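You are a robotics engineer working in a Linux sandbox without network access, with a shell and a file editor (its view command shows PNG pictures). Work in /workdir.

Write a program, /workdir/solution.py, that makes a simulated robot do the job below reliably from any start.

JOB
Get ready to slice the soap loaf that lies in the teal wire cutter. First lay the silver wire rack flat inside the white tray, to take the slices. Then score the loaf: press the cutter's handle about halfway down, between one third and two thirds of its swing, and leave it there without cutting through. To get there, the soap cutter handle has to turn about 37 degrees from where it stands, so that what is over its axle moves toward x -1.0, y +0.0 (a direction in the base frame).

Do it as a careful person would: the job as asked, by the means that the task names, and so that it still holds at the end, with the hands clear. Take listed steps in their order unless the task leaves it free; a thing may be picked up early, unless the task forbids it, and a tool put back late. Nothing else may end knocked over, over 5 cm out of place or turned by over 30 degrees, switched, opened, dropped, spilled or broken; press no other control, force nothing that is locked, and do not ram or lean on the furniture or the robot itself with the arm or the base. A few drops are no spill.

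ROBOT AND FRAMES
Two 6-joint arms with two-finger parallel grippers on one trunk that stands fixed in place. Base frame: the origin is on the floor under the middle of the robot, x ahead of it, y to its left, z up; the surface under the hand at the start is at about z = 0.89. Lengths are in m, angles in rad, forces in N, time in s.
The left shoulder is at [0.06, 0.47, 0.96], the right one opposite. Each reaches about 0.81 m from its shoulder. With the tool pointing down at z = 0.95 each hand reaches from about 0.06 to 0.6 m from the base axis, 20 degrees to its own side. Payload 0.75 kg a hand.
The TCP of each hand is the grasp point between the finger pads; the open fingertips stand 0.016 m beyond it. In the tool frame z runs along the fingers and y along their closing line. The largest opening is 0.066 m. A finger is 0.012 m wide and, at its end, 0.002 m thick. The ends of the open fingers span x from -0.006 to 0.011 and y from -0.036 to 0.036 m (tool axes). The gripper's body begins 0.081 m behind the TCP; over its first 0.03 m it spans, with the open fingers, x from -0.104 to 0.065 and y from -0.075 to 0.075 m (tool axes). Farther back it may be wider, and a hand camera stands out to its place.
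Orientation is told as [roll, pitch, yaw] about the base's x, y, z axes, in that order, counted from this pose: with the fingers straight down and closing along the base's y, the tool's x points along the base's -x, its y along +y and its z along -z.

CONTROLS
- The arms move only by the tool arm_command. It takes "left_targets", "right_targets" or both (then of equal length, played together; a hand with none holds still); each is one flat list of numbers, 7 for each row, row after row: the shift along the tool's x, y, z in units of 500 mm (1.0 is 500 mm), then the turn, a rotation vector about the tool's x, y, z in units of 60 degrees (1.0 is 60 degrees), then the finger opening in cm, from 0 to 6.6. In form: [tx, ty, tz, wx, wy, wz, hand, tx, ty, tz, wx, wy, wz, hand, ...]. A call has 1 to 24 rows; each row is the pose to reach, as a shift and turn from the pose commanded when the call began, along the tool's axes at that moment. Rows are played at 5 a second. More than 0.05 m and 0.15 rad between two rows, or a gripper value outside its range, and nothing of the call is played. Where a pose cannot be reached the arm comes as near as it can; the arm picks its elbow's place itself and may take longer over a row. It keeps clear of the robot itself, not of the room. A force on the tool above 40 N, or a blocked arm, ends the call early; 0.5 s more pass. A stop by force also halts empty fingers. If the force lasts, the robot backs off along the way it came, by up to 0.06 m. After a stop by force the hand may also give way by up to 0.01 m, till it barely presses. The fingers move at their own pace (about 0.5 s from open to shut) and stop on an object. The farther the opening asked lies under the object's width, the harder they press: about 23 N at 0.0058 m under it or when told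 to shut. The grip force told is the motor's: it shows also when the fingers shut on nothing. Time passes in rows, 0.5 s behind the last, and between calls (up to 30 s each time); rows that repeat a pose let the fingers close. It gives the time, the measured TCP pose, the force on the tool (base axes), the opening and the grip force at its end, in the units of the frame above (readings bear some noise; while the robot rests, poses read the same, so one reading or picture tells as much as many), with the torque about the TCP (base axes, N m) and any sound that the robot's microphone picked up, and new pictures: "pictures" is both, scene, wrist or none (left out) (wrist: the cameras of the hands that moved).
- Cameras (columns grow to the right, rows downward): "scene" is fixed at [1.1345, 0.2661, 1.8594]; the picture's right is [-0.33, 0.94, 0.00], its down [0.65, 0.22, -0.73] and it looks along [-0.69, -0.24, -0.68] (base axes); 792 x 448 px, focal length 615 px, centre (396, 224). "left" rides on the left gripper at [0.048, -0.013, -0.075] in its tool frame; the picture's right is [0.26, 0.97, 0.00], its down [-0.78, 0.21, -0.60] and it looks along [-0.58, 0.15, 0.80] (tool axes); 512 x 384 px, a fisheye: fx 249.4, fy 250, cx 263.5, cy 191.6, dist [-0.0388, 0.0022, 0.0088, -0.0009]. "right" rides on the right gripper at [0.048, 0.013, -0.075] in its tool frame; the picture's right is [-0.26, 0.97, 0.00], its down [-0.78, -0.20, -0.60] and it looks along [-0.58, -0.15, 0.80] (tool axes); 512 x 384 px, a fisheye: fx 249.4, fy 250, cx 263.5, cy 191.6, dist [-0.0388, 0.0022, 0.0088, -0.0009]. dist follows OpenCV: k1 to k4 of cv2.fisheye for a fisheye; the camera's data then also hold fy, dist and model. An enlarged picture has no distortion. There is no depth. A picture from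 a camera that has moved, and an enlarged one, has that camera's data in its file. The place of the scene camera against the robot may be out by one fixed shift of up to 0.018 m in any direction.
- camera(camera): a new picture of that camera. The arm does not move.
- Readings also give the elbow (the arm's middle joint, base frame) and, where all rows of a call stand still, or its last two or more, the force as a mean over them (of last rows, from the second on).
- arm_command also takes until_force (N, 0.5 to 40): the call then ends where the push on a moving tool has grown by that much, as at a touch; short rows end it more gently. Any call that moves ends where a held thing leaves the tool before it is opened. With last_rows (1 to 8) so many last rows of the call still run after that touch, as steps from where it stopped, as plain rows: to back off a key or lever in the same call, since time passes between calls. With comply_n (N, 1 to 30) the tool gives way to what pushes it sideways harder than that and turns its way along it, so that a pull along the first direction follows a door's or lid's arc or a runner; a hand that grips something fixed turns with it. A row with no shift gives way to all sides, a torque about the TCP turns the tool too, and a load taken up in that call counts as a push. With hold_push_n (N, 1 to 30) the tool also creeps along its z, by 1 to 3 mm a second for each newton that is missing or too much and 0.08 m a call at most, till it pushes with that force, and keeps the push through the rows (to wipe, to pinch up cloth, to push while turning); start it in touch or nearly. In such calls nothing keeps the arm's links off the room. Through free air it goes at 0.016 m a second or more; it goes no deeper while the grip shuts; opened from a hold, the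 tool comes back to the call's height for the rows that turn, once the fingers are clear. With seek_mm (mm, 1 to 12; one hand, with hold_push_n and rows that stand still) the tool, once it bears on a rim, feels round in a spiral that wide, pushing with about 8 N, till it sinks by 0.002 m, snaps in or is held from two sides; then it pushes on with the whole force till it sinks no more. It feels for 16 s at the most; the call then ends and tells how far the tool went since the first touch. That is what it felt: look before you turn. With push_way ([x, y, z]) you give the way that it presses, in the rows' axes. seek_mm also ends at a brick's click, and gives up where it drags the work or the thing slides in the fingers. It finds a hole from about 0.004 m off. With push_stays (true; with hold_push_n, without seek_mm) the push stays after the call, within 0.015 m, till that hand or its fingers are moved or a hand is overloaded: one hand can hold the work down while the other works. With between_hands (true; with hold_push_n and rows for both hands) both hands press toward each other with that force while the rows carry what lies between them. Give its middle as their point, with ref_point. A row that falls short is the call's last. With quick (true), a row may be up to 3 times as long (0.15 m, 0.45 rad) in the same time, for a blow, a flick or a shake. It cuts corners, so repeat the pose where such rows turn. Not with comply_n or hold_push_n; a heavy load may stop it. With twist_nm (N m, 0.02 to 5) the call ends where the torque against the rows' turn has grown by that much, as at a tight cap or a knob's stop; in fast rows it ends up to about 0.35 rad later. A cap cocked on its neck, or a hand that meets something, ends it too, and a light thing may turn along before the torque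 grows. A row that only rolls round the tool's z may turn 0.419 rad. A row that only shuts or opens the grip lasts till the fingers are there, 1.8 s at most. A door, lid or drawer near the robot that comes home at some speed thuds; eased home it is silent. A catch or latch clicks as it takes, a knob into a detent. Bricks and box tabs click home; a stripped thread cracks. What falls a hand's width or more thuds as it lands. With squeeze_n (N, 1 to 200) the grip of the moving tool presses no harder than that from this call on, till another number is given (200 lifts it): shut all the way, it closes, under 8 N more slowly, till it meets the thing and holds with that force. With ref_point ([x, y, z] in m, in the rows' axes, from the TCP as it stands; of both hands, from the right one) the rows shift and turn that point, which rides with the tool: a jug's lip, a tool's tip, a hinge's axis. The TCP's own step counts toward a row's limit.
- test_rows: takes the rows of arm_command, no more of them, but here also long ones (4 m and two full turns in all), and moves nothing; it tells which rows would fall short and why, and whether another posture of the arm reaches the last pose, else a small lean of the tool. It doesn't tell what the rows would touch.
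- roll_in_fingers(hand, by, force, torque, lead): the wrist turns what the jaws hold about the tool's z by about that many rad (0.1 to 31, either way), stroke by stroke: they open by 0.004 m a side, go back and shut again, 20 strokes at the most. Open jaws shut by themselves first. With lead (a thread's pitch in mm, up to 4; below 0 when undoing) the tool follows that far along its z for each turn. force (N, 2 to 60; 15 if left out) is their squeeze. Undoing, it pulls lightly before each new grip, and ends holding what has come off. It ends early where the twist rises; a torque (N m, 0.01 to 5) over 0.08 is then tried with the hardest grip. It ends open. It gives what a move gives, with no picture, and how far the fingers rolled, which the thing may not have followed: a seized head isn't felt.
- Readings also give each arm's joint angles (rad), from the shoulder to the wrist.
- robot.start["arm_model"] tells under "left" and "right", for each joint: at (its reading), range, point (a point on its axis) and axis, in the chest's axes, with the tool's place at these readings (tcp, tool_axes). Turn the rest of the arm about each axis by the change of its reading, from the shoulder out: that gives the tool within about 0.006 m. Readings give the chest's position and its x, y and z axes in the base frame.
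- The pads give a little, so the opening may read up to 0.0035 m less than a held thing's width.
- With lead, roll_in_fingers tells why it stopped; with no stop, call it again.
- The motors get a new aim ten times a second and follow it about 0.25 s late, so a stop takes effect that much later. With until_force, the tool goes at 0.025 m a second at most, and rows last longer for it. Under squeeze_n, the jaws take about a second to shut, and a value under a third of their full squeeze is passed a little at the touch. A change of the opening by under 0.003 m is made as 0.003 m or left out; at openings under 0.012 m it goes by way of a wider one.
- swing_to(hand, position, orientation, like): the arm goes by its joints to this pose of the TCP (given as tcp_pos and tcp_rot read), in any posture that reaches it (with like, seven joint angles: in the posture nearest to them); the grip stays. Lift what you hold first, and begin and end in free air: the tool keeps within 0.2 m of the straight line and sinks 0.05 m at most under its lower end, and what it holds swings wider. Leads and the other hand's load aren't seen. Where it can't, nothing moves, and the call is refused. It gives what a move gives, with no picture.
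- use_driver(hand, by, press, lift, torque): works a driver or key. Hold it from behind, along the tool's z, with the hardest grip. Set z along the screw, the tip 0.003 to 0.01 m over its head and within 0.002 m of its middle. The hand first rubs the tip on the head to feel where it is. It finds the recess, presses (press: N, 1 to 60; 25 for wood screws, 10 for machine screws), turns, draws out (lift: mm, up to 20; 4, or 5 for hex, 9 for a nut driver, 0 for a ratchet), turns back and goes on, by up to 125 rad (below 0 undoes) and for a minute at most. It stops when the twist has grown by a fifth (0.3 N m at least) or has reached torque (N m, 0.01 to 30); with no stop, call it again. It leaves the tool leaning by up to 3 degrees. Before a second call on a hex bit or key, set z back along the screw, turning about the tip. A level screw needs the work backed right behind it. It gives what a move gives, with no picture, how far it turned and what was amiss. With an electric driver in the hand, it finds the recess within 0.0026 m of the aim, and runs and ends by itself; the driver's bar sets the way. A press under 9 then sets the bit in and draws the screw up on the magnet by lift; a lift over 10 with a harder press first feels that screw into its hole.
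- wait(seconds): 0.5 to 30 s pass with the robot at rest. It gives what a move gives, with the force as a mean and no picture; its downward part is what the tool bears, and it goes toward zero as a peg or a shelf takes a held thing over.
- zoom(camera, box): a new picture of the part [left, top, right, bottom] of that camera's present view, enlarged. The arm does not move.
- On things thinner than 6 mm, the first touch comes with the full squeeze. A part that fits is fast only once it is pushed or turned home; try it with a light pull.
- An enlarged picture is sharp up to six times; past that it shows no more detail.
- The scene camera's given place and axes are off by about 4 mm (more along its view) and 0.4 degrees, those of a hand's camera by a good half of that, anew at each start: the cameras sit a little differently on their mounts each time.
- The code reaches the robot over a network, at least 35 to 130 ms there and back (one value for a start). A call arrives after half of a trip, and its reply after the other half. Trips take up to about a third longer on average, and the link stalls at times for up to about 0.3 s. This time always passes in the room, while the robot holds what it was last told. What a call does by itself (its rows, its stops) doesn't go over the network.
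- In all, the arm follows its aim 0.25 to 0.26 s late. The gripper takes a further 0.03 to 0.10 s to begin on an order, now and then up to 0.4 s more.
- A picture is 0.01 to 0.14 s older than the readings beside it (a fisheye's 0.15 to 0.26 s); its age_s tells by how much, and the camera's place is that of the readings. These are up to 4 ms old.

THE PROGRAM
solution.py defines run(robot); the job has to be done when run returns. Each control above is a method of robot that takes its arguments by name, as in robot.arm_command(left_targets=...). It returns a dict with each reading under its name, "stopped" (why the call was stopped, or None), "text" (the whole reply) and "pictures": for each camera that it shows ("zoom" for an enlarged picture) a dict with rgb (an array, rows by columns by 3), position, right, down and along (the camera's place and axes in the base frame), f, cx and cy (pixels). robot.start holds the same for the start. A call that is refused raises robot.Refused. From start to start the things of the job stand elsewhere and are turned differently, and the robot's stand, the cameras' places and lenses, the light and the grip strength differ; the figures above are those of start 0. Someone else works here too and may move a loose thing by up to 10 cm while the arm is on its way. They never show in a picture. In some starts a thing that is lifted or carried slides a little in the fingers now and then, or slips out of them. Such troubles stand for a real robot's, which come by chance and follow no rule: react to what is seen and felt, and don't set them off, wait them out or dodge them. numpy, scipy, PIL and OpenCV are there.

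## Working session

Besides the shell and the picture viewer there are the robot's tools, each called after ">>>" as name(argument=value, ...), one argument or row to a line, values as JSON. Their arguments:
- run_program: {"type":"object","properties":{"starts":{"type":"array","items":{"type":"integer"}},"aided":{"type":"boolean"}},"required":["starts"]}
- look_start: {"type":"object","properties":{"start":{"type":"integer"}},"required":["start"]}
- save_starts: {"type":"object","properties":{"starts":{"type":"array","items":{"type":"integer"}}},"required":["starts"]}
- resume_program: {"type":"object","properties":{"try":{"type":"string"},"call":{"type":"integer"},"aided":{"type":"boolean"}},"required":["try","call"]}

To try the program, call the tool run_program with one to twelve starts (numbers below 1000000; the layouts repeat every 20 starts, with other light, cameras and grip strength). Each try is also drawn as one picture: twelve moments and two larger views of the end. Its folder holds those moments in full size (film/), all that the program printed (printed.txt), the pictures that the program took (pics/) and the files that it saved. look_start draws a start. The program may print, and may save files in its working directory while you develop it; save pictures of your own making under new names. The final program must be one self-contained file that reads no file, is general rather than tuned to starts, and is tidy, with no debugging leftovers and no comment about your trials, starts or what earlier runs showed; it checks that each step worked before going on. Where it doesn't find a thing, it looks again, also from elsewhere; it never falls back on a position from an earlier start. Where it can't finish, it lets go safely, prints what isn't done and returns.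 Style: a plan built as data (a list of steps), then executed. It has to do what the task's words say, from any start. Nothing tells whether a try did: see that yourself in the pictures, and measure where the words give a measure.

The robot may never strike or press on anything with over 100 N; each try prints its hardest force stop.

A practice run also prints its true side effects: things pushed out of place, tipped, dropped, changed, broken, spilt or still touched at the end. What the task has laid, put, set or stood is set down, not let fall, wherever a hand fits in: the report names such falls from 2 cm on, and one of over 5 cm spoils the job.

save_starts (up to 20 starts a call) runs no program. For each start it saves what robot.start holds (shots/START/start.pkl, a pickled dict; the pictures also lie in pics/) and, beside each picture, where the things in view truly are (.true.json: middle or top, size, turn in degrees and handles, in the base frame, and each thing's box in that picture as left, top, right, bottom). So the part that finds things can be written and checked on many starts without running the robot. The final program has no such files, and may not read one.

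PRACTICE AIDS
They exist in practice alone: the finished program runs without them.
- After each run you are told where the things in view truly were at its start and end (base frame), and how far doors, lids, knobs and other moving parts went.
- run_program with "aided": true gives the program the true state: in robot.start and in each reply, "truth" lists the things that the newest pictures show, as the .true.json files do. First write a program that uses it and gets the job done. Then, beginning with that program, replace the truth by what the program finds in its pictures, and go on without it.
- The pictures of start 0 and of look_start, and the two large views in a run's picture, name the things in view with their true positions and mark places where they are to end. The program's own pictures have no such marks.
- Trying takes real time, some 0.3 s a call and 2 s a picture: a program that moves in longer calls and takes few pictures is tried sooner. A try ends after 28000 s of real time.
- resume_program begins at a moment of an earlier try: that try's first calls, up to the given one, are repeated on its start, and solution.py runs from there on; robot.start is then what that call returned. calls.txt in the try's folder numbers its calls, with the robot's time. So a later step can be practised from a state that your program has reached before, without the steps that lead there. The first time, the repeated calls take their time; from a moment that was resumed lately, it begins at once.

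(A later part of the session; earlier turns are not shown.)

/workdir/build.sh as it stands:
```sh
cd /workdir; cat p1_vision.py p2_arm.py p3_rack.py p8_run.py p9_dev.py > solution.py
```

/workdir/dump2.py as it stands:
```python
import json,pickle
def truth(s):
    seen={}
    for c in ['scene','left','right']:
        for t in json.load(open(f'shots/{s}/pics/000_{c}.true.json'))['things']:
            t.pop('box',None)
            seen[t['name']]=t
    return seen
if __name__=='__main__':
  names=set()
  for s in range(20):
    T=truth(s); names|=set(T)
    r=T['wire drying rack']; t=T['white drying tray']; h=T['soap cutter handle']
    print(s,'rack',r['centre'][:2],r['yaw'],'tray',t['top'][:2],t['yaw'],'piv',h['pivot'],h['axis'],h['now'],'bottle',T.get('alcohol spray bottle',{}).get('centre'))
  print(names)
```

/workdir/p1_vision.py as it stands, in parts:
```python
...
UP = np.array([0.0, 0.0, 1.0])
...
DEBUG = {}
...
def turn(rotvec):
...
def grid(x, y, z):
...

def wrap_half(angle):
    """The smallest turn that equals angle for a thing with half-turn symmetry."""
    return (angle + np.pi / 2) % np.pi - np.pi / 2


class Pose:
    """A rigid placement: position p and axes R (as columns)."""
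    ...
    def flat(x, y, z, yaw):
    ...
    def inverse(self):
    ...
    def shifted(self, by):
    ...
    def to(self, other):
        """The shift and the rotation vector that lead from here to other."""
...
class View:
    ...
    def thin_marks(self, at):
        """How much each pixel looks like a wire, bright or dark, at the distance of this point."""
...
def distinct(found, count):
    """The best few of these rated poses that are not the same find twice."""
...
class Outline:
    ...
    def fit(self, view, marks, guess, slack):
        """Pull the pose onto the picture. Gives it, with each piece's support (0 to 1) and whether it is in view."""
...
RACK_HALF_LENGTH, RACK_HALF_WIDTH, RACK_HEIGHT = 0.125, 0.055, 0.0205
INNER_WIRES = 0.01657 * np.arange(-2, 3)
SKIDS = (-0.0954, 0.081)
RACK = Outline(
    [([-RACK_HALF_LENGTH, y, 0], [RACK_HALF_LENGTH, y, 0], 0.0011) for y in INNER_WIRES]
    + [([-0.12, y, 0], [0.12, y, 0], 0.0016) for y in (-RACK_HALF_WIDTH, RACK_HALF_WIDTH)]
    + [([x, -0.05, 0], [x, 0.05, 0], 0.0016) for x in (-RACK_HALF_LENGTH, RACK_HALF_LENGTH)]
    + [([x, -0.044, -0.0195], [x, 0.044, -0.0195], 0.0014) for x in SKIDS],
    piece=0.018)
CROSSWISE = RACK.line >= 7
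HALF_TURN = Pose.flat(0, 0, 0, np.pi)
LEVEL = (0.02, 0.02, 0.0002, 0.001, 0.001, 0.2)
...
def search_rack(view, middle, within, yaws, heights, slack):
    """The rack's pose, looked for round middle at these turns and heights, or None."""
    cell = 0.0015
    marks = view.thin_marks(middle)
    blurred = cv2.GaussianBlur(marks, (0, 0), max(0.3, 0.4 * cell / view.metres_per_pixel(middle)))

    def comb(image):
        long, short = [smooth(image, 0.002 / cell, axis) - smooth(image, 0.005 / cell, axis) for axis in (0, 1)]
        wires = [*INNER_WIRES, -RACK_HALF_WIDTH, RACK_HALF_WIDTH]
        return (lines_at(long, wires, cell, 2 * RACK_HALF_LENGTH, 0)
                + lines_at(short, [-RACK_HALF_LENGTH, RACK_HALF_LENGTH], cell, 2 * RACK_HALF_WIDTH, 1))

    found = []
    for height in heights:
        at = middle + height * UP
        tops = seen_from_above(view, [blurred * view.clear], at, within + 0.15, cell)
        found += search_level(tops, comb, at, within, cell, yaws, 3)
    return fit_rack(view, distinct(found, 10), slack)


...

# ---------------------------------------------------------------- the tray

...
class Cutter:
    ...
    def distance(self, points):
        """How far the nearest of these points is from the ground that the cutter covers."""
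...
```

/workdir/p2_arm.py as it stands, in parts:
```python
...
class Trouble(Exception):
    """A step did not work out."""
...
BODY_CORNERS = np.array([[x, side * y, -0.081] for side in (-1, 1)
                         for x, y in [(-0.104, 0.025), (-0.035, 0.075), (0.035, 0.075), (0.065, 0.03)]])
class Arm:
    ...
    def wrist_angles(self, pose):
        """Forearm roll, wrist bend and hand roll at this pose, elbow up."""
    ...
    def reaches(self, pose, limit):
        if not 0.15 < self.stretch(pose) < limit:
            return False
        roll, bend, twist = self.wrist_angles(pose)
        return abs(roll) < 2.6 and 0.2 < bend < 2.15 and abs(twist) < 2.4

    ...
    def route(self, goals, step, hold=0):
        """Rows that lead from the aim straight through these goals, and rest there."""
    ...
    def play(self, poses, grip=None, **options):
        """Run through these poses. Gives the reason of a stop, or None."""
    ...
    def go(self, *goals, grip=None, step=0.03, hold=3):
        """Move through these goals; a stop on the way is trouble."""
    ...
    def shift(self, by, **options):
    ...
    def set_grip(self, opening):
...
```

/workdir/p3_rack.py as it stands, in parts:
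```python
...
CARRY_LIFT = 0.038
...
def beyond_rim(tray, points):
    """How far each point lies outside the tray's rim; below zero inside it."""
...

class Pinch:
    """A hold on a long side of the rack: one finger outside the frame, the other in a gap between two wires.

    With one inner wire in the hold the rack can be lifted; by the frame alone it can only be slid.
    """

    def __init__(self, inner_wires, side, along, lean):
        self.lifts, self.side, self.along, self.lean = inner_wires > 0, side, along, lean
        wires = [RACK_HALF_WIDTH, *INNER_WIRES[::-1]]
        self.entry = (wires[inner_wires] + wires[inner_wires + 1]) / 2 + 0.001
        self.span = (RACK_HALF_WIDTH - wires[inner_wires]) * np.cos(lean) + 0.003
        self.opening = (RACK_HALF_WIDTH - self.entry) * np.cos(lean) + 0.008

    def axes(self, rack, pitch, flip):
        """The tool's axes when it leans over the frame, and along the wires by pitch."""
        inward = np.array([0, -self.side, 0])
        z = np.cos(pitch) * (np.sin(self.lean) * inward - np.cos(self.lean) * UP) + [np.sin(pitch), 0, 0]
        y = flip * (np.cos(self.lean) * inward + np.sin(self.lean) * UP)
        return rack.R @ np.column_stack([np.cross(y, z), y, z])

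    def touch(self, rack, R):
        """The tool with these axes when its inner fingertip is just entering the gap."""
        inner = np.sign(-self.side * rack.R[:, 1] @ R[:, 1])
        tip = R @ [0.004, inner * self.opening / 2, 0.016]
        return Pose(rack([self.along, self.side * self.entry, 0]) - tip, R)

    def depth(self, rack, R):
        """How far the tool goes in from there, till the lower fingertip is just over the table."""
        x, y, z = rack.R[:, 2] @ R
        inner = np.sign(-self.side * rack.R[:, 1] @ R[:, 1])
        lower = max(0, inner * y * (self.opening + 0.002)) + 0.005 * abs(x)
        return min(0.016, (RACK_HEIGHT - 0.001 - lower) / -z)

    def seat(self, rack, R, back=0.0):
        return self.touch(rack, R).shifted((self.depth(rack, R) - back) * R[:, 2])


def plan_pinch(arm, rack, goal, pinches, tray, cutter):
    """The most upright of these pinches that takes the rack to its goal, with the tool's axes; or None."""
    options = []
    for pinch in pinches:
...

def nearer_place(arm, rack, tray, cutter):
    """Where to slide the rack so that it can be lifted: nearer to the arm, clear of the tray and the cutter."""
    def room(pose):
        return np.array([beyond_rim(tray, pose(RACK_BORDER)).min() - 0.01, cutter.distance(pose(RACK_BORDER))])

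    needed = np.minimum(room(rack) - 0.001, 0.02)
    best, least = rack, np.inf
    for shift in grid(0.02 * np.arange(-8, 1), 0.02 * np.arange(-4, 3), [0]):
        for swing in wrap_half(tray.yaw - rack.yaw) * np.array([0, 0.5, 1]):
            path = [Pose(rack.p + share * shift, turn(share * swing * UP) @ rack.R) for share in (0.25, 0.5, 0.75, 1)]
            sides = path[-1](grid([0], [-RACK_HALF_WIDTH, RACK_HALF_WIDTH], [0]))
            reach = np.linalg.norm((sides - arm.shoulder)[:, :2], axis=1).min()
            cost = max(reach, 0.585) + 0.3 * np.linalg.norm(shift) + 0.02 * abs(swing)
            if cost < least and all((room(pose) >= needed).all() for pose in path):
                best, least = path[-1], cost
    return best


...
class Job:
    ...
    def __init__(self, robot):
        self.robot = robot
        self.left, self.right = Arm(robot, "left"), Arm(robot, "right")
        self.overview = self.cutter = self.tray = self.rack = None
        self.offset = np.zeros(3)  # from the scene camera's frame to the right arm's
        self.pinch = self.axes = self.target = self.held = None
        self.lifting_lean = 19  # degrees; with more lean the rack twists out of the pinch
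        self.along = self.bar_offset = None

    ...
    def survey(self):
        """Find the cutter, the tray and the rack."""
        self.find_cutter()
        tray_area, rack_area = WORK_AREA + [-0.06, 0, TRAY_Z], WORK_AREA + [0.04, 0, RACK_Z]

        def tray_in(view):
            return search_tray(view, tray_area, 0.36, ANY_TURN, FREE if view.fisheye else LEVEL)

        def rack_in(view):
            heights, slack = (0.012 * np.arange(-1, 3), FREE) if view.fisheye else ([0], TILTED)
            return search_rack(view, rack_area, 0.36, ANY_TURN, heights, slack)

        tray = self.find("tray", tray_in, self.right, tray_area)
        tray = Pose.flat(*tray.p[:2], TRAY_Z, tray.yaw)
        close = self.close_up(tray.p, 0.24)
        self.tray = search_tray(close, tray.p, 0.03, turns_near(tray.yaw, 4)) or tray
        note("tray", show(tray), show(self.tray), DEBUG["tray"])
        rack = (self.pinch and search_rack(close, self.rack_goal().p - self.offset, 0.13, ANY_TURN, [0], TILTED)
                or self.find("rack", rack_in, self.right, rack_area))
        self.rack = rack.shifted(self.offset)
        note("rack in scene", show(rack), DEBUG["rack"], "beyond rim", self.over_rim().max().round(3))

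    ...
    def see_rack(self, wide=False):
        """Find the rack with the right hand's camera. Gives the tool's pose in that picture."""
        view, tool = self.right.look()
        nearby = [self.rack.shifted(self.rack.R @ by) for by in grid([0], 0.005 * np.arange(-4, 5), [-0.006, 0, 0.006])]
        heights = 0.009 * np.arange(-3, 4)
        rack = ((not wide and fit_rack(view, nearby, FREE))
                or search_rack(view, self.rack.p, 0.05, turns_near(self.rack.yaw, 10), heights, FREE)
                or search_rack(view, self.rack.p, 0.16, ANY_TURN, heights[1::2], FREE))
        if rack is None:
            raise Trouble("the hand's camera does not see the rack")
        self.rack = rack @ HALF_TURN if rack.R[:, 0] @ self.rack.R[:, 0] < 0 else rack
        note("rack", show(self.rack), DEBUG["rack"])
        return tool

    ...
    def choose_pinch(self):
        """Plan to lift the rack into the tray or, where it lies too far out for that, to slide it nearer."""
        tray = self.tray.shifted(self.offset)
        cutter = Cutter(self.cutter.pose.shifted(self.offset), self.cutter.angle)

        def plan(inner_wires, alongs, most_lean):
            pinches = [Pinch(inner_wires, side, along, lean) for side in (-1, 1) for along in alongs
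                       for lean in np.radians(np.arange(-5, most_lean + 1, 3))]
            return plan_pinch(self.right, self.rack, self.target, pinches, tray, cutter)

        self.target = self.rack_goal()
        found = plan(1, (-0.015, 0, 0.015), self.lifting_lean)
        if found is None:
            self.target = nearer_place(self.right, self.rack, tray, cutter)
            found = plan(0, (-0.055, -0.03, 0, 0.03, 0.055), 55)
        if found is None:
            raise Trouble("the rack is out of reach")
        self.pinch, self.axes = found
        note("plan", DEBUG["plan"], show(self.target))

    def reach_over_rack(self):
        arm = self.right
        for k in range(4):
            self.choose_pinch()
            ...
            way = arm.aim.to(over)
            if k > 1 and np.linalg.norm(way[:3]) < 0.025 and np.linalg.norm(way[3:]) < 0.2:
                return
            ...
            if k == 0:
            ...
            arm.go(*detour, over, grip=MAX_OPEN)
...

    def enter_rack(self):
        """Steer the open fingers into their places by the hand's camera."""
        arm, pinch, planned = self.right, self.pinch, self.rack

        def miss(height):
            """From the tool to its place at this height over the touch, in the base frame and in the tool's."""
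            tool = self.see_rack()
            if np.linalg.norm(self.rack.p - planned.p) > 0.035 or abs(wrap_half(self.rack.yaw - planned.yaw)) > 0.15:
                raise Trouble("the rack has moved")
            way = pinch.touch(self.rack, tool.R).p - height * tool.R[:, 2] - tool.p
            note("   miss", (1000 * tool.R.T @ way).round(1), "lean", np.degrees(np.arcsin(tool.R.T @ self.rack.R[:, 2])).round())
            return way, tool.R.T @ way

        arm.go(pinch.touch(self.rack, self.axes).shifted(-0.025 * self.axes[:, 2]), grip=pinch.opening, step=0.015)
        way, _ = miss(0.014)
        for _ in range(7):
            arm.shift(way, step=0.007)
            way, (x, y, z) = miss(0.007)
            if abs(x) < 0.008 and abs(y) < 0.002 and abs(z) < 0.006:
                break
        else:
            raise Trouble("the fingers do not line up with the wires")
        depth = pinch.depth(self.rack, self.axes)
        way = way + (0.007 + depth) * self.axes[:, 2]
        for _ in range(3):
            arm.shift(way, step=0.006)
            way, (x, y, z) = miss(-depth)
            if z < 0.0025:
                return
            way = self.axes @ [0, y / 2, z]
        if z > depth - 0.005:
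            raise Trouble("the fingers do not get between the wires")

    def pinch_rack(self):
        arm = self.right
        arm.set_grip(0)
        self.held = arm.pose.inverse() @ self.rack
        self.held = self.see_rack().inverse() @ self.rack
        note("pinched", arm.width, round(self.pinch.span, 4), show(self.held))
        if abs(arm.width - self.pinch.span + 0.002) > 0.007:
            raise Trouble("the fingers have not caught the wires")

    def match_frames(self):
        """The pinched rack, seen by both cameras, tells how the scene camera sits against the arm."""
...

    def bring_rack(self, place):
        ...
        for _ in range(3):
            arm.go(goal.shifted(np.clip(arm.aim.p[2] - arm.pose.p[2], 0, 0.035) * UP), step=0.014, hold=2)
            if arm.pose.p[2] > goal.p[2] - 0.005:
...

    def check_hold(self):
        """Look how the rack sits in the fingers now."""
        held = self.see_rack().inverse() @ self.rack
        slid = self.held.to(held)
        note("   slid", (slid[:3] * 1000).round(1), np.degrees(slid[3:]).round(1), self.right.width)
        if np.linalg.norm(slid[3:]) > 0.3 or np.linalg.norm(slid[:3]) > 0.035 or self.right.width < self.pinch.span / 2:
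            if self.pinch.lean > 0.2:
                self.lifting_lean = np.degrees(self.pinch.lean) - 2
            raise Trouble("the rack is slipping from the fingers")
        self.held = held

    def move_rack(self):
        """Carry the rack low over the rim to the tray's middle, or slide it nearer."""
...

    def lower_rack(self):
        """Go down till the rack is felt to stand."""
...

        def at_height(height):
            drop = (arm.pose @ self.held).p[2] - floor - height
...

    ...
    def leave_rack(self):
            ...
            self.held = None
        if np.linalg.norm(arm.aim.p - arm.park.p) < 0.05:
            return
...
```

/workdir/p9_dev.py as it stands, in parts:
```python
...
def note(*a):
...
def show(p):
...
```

View /workdir/m0.png

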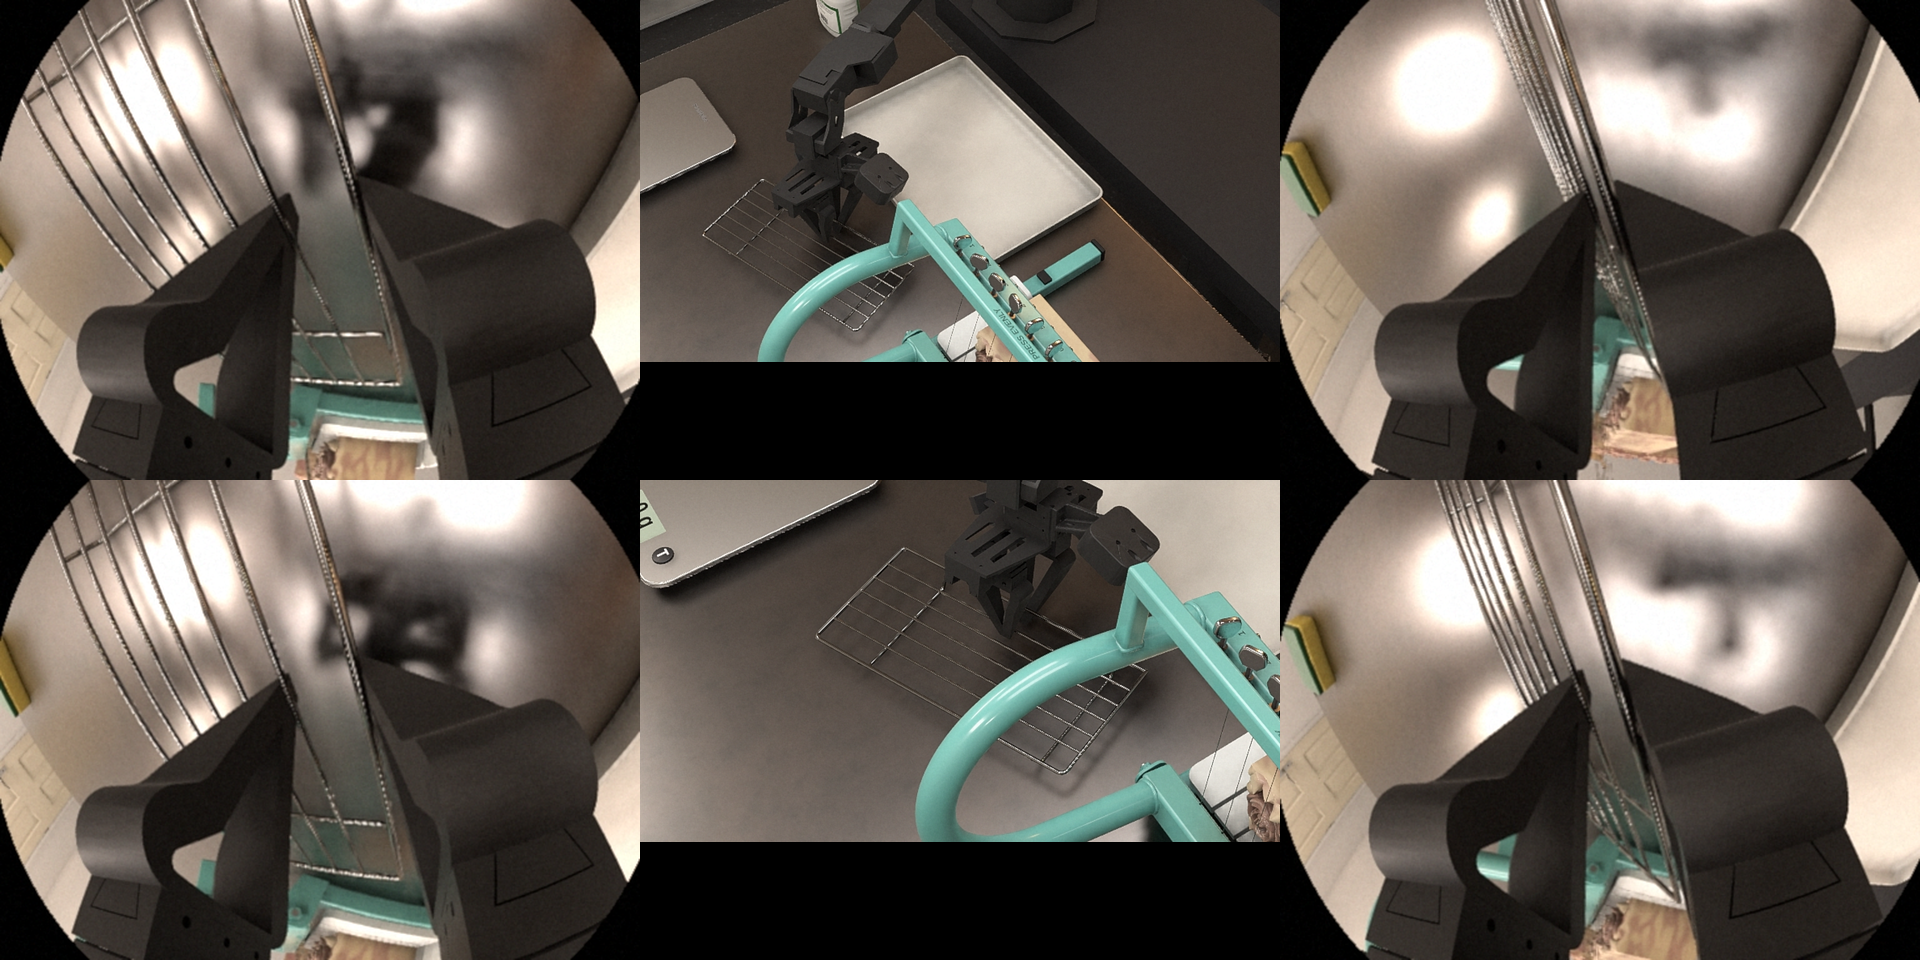

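```bash
cd /workdir && python - <<'EOF'
import re
s=open('p1_vision.py').read()
a=s.index('    return fit_rack(view, distinct(found, 10), slack)'); b=s.index('# ---------------------------------------------------------------- the tray')
s=s[:a]+'''    return fit_rack(view, distinct(found, 10), slack, ends=(NO_TURN, HALF_TURN))


def fit_rack(view, guesses, slack, ends=(NO_TURN,)):
    """The rack's pose near one of these guesses, with either of these ends ahead; None if too little shows."""
    marks = view.thin_marks(guesses[0].p)

    def best_of(poses):
        fits = [RACK.fit(view, marks, pose, slack) for pose in poses]
        return max(fits, key=lambda f: (f[1] - 0.25 * f[2]) @ (1 + CROSSWISE))

    pose = best_of(guesses)[0]
    if slack is not LEVEL:
        pose = best_of([pose @ Pose([0, 0, 0], turn([roll, 0, 0])) for roll in 0.06 * np.arange(-3, 4)])[0]
    pose, support, seen = best_of([pose.shifted(along * pose.R[:, 0]) @ end
                                   for along in 0.007 * np.arange(-3, 4) for end in ends])
    DEBUG["rack"] = (round(support.sum(), 1), int(seen.sum()), round(support[CROSSWISE].sum(), 1))
    return pose if support.sum() > max(20, (0.68 if view.fisheye else 0.55) * seen.sum()) else None


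'''+s[b:]
s=s.replace("HALF_TURN = Pose.flat(0, 0, 0, np.pi)","NO_TURN, HALF_TURN = Pose.flat(0, 0, 0, 0), Pose.flat(0, 0, 0, np.pi)")
s=s.replace("INNER_WIRES = 0.01657 * np.arange(-2, 3)","WIRE_SPACING = 0.01657\nINNER_WIRES = WIRE_SPACING * np.arange(-2, 3)")
s=s.replace('''def wrap_half(angle):''','''def angle_between(A, B):
    return np.arccos(np.clip((np.sum(A * B) - 1) / 2, -1, 1))


def wrap_half(angle):''')
open('p1_vision.py','w').write(s)

s=open('p2_arm.py').read()
s=s.replace("abs(twist) < 2.4","abs(twist) < 2.7")
open('p2_arm.py','w').write(s)

s=open('p3_rack.py').read()
a=s.index('class Pinch:'); b=s.index('def nearer_place')
s=s[:a]+'''class Pinch:
    """A hold on one long wire, leaning from this side of the rack.

    By its middle wire the rack hangs level and can be lifted; by its frame it can only be slid.
    """

    OPENING, BITE = 0.014, 0.007

    def __init__(self, lifts, side, along, lean):
        self.lifts, self.side, self.along, self.lean = lifts, side, along, lean
        self.point = np.array([along, 0 if lifts else side * RACK_HALF_WIDTH, 0])
        self.lead = WIRE_SPACING * np.sin(lean) if lifts else 0  # the fingertips pass the neighbouring wire so much earlier
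        self.depth = self.lead + self.BITE

    def axes(self, rack, pitch, flip):
        """The tool's axes when it also leans along the wires by pitch."""
        inward = np.array([0, -self.side, 0])
        z = np.cos(pitch) * (np.sin(self.lean) * inward - np.cos(self.lean) * UP) + [np.sin(pitch), 0, 0]
        y = flip * (np.cos(self.lean) * inward + np.sin(self.lean) * UP)
        return rack.R @ np.column_stack([np.cross(y, z), y, z])

    def entry(self, rack, R, back=0.0):
        """The tool with these axes when its fingertips are so far from entering the rack."""
        inward = np.sign(-self.side * rack.R[:, 1] @ R[:, 1])
        return Pose(rack(self.point) - R @ [0.004, -inward * 0.2 * self.lead, 0.016 + self.lead + back], R)

    def seat(self, rack, R, back=0.0):
        return self.entry(rack, R, back - self.depth)


def plan_pinch(arm, rack, goal, pinches, tray, cutter):
    """The most upright of these pinches that takes the rack to its goal, with the tool's axes; or None."""
    options = []
    for pinch in pinches:
        on_rim = abs(beyond_rim(tray, rack(pinch.point))) < 0.015
        for pitch in np.radians(np.arange(-45, 46, 3)):
            cost = pitch ** 2 + 1.5 * pinch.lean ** 2 + 4 * abs(pinch.along) + on_rim
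            options += [(cost, pinch, pitch, flip) for flip in (-1, 1)]
    swing = wrap_half(goal.yaw - rack.yaw)
    best, least = None, np.inf
    for cost, pinch, pitch, flip in sorted(options, key=lambda o: o[0]):
        if cost > least:
            break
        seat = pinch.seat(rack, pinch.axes(rack, pitch, flip))
        if angle_between(seat.R, arm.aim.R) > 2 or angle_between(seat.R, arm.park.R) > 2.3:
            continue
        if not (arm.reaches(seat, 0.584) and arm.reaches(seat.shifted(-0.03 * seat.R[:, 2]), 0.592)):
            continue
        later = [Pose(rack.p + share * (goal.p - rack.p) + CARRY_LIFT * UP, turn(share * swing * UP) @ rack.R)
                 @ rack.inverse() @ seat for share in (0.5, 1)]
        headroom = rack.inverse()(seat(BODY_CORNERS))[:, 2].min()
        room = min(cutter.distance(pose(BODY_CORNERS)) for pose in [seat, *later])
        cost += 10 * max(0, 0.025 - headroom) + 10 * max(0, 0.04 - room) + 0.02 * abs(arm.wrist_angles(seat)[2])
        if cost < least and headroom > 0.008 and room > 0.01 and all(arm.reaches(pose, 0.6) for pose in later):
            best, least = (pinch, seat.R), cost
            DEBUG["plan"] = (pinch.lifts, pinch.side, pinch.along, round(np.degrees(pitch)), round(np.degrees(pinch.lean)), flip, round(headroom, 3), round(room, 3))
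    return best


'''+s[b:]
s=s.replace('''            sides = path[-1](grid([0], [-RACK_HALF_WIDTH, RACK_HALF_WIDTH], [0]))
            reach = np.linalg.norm((sides - arm.shoulder)[:, :2], axis=1).min()
            cost = max(reach, 0.585) + 0.3''','''            reach = np.linalg.norm((path[-1].p - arm.shoulder)[:2])
            cost = max(reach, 0.63) + 0.3''')
s=s.replace('''        self.lifting_lean = 19  # degrees; with more lean the rack twists out of the pinch
''','')
s=s.replace('''        def plan(inner_wires, alongs, most_lean):
            pinches = [Pinch(inner_wires, side, along, lean) for side in (-1, 1) for along in alongs
                       for lean in np.radians(np.arange(-5, most_lean + 1, 3))]''','''        def plan(lifts, alongs, most_lean):
            pinches = [Pinch(lifts, side, along, lean) for side in (-1, 1) for along in alongs
                       for lean in np.radians(np.arange(0, most_lean + 1, 3))]''')
s=s.replace("plan(1, (-0.015, 0, 0.015), self.lifting_lean)","plan(True, [0], 33)")
s=s.replace("plan(0, (-0.055, -0.03, 0, 0.03, 0.055), 55)","plan(False, [-0.055, -0.03, 0, 0.03, 0.055], 54)")
s=s.replace('''        self.rack = rack @ HALF_TURN if rack.R[:, 0] @ self.rack.R[:, 0] < 0 else rack
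''','''        self.rack = rack
''')
s=s.replace("if k > 1 and np.linalg.norm(way[:3]) < 0.025 and np.linalg.norm(way[3:]) < 0.2:","if k > 1 and np.linalg.norm(way[:3]) < 0.03 and np.linalg.norm(way[3:]) < 0.25:")
a=s.index('    def enter_rack(self):'); b=s.index('    def match_frames(self):')
s=s[:a]+'''    def enter_rack(self):
        """Steer the open fingers round the wire by the hand's camera."""
        arm, pinch, planned = self.right, self.pinch, self.rack

        def miss(back):
            """From the tool to its place so far short of the entry, in the base frame and in the tool's."""
            tool = self.see_rack()
            if np.linalg.norm(self.rack.p - planned.p) > 0.03 or angle_between(self.rack.R, planned.R) > 0.17:
                raise Trouble("the rack has moved")
            way = pinch.entry(self.rack, tool.R, back).p - tool.p
            note("   miss", (1000 * tool.R.T @ way).round(1), "lean", np.degrees(np.arcsin(tool.R.T @ self.rack.R[:, 2])).round())
            return way, tool.R.T @ way

        arm.go(pinch.entry(self.rack, self.axes, 0.022), grip=pinch.OPENING, step=0.015)
        way, _ = miss(0.012)
        for _ in range(8):
            arm.shift(way, step=0.007)
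            way, (x, y, z) = miss(0.008)
            if abs(x) < 0.005 and abs(y) < 0.002 and abs(z) < 0.006:
                break
        else:
            raise Trouble("the fingers do not line up with the wire")
        way = way + (0.008 + pinch.depth) * self.axes[:, 2]
        for _ in range(5):
            arm.shift(way, step=0.006)
            way, (x, y, z) = miss(-pinch.depth)
            if abs(z) < 0.0025 and abs(y) < 0.005 and abs(x) < 0.006:
                return
        if abs(z) > 0.004 or abs(y) > 0.006:
            raise Trouble("the fingers do not get round the wire")

    def pinch_rack(self):
        arm = self.right
        arm.set_grip(0)
        self.held = arm.pose.inverse() @ self.rack
        self.held = self.see_rack().inverse() @ self.rack
        note("pinched", arm.width, arm.reading["right_finger_force"], show(self.held), (1000 * self.held(self.pinch.point)).round(1))
        if arm.width > 0.005 or not self.wire_is_held():
            raise Trouble("the fingers have not caught the wire")

    def wire_is_held(self):
        """Whether the pinched wire runs between the fingertips."""
        point, along = self.held(self.pinch.point), self.held.R[:, 0]
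        _, y, z = point + along * (0.004 - point[0]) / along[0]
        return abs(y) < 0.005 and -0.012 < z < 0.018

'''+s[b:]
s=s.replace("np.clip(arm.aim.p[2] - arm.pose.p[2], 0, 0.035)","np.clip(arm.aim.p[2] - arm.pose.p[2], -0.02, 0.035)")
a=s.index('    def check_hold(self):'); b=s.index('    def move_rack(self):')
s=s[:a]+'''    def check_hold(self):
        """Look how the rack sits in the fingers now."""
        before, self.held = self.held, self.see_rack().inverse() @ self.rack
        note("   slid", (before.to(self.held)[:3] * 1000).round(1), np.degrees(before.to(self.held)[3:]).round(1), self.right.width)
        if not self.wire_is_held():
            self.held = None
            raise Trouble("the rack has slipped from the fingers")
        if angle_between(before.R, self.held.R) > 0.25:
            raise Trouble("the rack has tipped in the fingers")

'''+s[b:]
a=s.index('        def at_height(height):'); b=s.index('        if np.linalg.norm(arm.aim.p - arm.park.p) < 0.05:')
s=s[:a]+'''        def height():
            return (arm.pose @ self.held).p[2] - floor

        lag = max(0, arm.aim.p[2] - arm.pose.p[2])
        arm.play(arm.route([arm.aim.shifted(-max(0, lag + height() - 0.007) * UP)], 0.008, 1), until_force=24)
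        for _ in range(2):
            touched = arm.play(arm.route([arm.aim.shifted(-max(0.01, height() + 0.02) * UP)], 0.004, 1), until_force=6)
            note("height", round(height(), 4))
            if not touched or height() < 0.01:
                break

    def leave_rack(self):
        """Set down what the right hand holds, open it and take it out of the way."""
        arm = self.right
        if self.held is not None:
            self.lower_rack()
            self.held = None
        if arm.grip < Pinch.OPENING:
            arm.set_grip(Pinch.OPENING)
'''+s[b:]
open('p3_rack.py','w').write(s)
EOF
sh build.sh; python t6.py | cut -c1-200
```

```text
0 (True, -1, 0, -12, 12, 1, 0.059, 0.159) 0.0 
1 (True, -1, 0, -15, 27, 1, 0.035, 0.115) 0.0 
2 (True, -1, 0, -6, 21, -1, 0.054, 0.099) 0.0 
3 (True, 1, 0, 15, 18, 1, 0.049, 0.133) 0.0 
4 (True, 1, 0, 6, 18, -1, 0.059, 0.105) 0.0 
5 (False, -1, 0, 15, 27, 1, 0.036, 0.118) 0.2 [0.7060 -0.1470 0.9105 rpy [  0.   0. -53.]][0.6460 -0.2270 0.9105 rpy [  0.    0.  -71.5]]
5 (True, -1, 0, 0, 21, -1, 0.058, 0.092) 0.2 
6 (True, -1, 0, 21, 15, 1, 0.051, 0.143) 0.0 
7 (True, 1, 0, 6, 15, -1, 0.064, 0.095) 0.0 
8 (True, -1, 0, -18, 12, -1, 0.059, 0.101) 0.0 
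9 (True, -1, 0, -9, 6, -1, 0.076, 0.107) 0.0 
10 (True, -1, 0, -6, 6, -1, 0.078, 0.068) 0.0 
11 (True, 1, 0, -39, 21, 1, 0.019, 0.039) 0.1 
12 (True, 1, 0, -12, 18, 1, 0.055, 0.07) 0.0 
13 (True, -1, 0, 21, 12, 1, 0.055, 0.111) 0.0 
14 (True, -1, 0, -3, 9, -1, 0.076, 0.04) 0.0 
15 (True, -1, 0, 15, 24, 1, 0.042, 0.118) 0.0 
16 (True, -1, 0, -15, 0, -1, 0.071, 0.139) 0.0 
17 (True, -1, 0, -21, 21, -1, 0.042, 0.088) 0.0 
18 (True, -1, 0, -30, 0, -1, 0.047, 0.157) 0.0 
19 (True, -1, 0, 0, 21, -1, 0.058, 0.09) 0.0 
```

```bash
cd /workdir && cat build.sh && wc -l p*.py && cat p2_arm.py
```

```text
cd /workdir; cat p1_vision.py p2_arm.py p3_rack.py p8_run.py p9_dev.py > solution.py
  500 p1_vision.py
  122 p2_arm.py
  472 p3_rack.py
   47 p8_run.py
   11 p9_dev.py
 1152 total


# ---------------------------------------------------------------- the arms

class Trouble(Exception):
    """A step did not work out."""


HAND_DOWN = np.diag([-1.0, 1.0, -1.0])
SHOULDERS = {"left": np.array([0.06, 0.47, 0.96]), "right": np.array([0.06, -0.47, 0.96])}
UPPER_ARM, FOREARM, HAND = 0.306, 0.300, 0.2
BODY_CORNERS = np.array([[x, side * y, -0.081] for side in (-1, 1)
                         for x, y in [(-0.104, 0.025), (-0.035, 0.075), (0.035, 0.075), (0.065, 0.03)]])


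class Arm:
    """One arm with its commanded pose (aim), its readings and its camera."""

    def __init__(self, robot, hand):
        self.robot, self.hand, self.reading = robot, hand, robot.start
        self.shoulder = SHOULDERS[hand]
        self.aim = self.pose
        self.park = self.pose.shifted(0.035 * UP)
        self.grip = min(MAX_OPEN, self.width)
        view = View(robot.start["pictures"][hand])
        self.tool_for_camera = view.pose.inverse() @ true_tool(view, self.pose, self.width)

    @property
    def pose(self):
        angles = self.reading[self.hand + "_tcp_rot"]
        return Pose(self.reading[self.hand + "_tcp_pos"], Rotation.from_euler("xyz", angles).as_matrix() @ HAND_DOWN)

    @property
    def width(self):
        return self.reading[self.hand + "_grip_width"]

    def stretch(self, pose):
        return np.linalg.norm(pose.p - HAND * pose.R[:, 2] - self.shoulder)

    def wrist_angles(self, pose):
        """Forearm roll, wrist bend and hand roll at this pose, elbow up."""
        wrist = pose.p - HAND * pose.R[:, 2] - self.shoulder
        d = np.linalg.norm(wrist)
        side = unit(np.cross(UP, wrist))
        droop = np.arccos(min(1, (FOREARM ** 2 + d ** 2 - UPPER_ARM ** 2) / (2 * FOREARM * d)))
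        forearm = turn(droop * side) @ wrist / d
        _, y, z = pose.R.T
        hinge = np.cross(forearm, z)
        return (np.arctan2(z @ side, z @ np.cross(side, forearm)), np.arccos(np.clip(forearm @ z, -1, 1)),
                np.arctan2(np.cross(hinge, y) @ z, hinge @ y))

    def reaches(self, pose, limit):
        if not 0.15 < self.stretch(pose) < limit:
            return False
        roll, bend, twist = self.wrist_angles(pose)
        return abs(roll) < 2.6 and 0.2 < bend < 2.15 and abs(twist) < 2.7

    def drawn_in(self, pose, limit):
        """This pose, brought toward the shoulder till the wrist is no farther from it than limit."""
        wrist = pose.p - HAND * pose.R[:, 2] - self.shoulder
        excess = np.linalg.norm(wrist[:2]) - np.sqrt(max(limit ** 2 - wrist[2] ** 2, 0.01))
        return pose.shifted(-max(excess, 0) * unit(wrist * [1, 1, 0]))

    def route(self, goals, step, hold=0):
        """Rows that lead from the aim straight through these goals, and rest there."""
        poses, at = [], self.aim
        for goal in goals:
            way = at.to(goal)
            n = int(np.ceil(max(np.linalg.norm(way[:3]) / step, np.linalg.norm(way[3:]) / min(0.13, 5 * step), 1)))
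            poses += [self.drawn_in(at.nudged(way * k / n), 0.602) for k in range(1, n + 1)]
            at = goal
        return poses + poses[-1:] * hold

    def play(self, poses, grip=None, **options):
        """Run through these poses. Gives the reason of a stop, or None."""
        self.grip = self.grip if grip is None else float(np.clip(grip, 0, MAX_OPEN))
        for first in range(0, len(poses), 24):
            part, rows = poses[first:first + 24], []
            for pose in part:
                step = self.aim.to(pose)
                rows += [*self.aim.R.T @ step[:3] / 0.5, *self.aim.R.T @ step[3:] / (np.pi / 3), round(100 * self.grip, 3)]
            try:
                self.reading = self.robot.arm_command(**{self.hand + "_targets": [float(v) for v in rows]}, **options)
            except self.robot.Refused as refusal:
                return f"refused ({refusal})"
            self.aim, stopped = part[-1], self.reading["stopped"]
            off = self.aim.to(self.pose)
            note_move(self, off, stopped)
            if not stopped and (np.linalg.norm(off[:3]) > 0.05 or np.linalg.norm(off[3:]) > 0.25):
                stopped = "it fell short"
            if stopped:
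                self.aim = self.pose
                return stopped
        return None

    def go(self, *goals, grip=None, step=0.03, hold=3):
        """Move through these goals; a stop on the way is trouble."""
        stopped = self.play(self.route(goals, step, hold), grip)
        if stopped:
            raise Trouble(f"the {self.hand} arm was stopped: {stopped}")

    def shift(self, by, **options):
        self.go(self.aim.shifted(by), **options)

    def withdraw(self, *goals, grip=None, step=0.03):
        """Move away through these goals; after a stop, take them up again one by one."""
        if self.play(self.route(goals, step, 1), grip):
            for goal in goals:
                if self.play(self.route([goal], step / 2, 1)):
                    return

        for _ in range(2):
            if not self.play([self.aim] * 4, opening):
                return

    def look(self):
        """A picture from the hand, and the tool's pose as that picture has it."""
        view = View(self.robot.camera(camera=self.hand)["pictures"][self.hand])
        tool = view.pose @ self.tool_for_camera
        hide_fingers(view, tool, self.width)
        return view, tool
```

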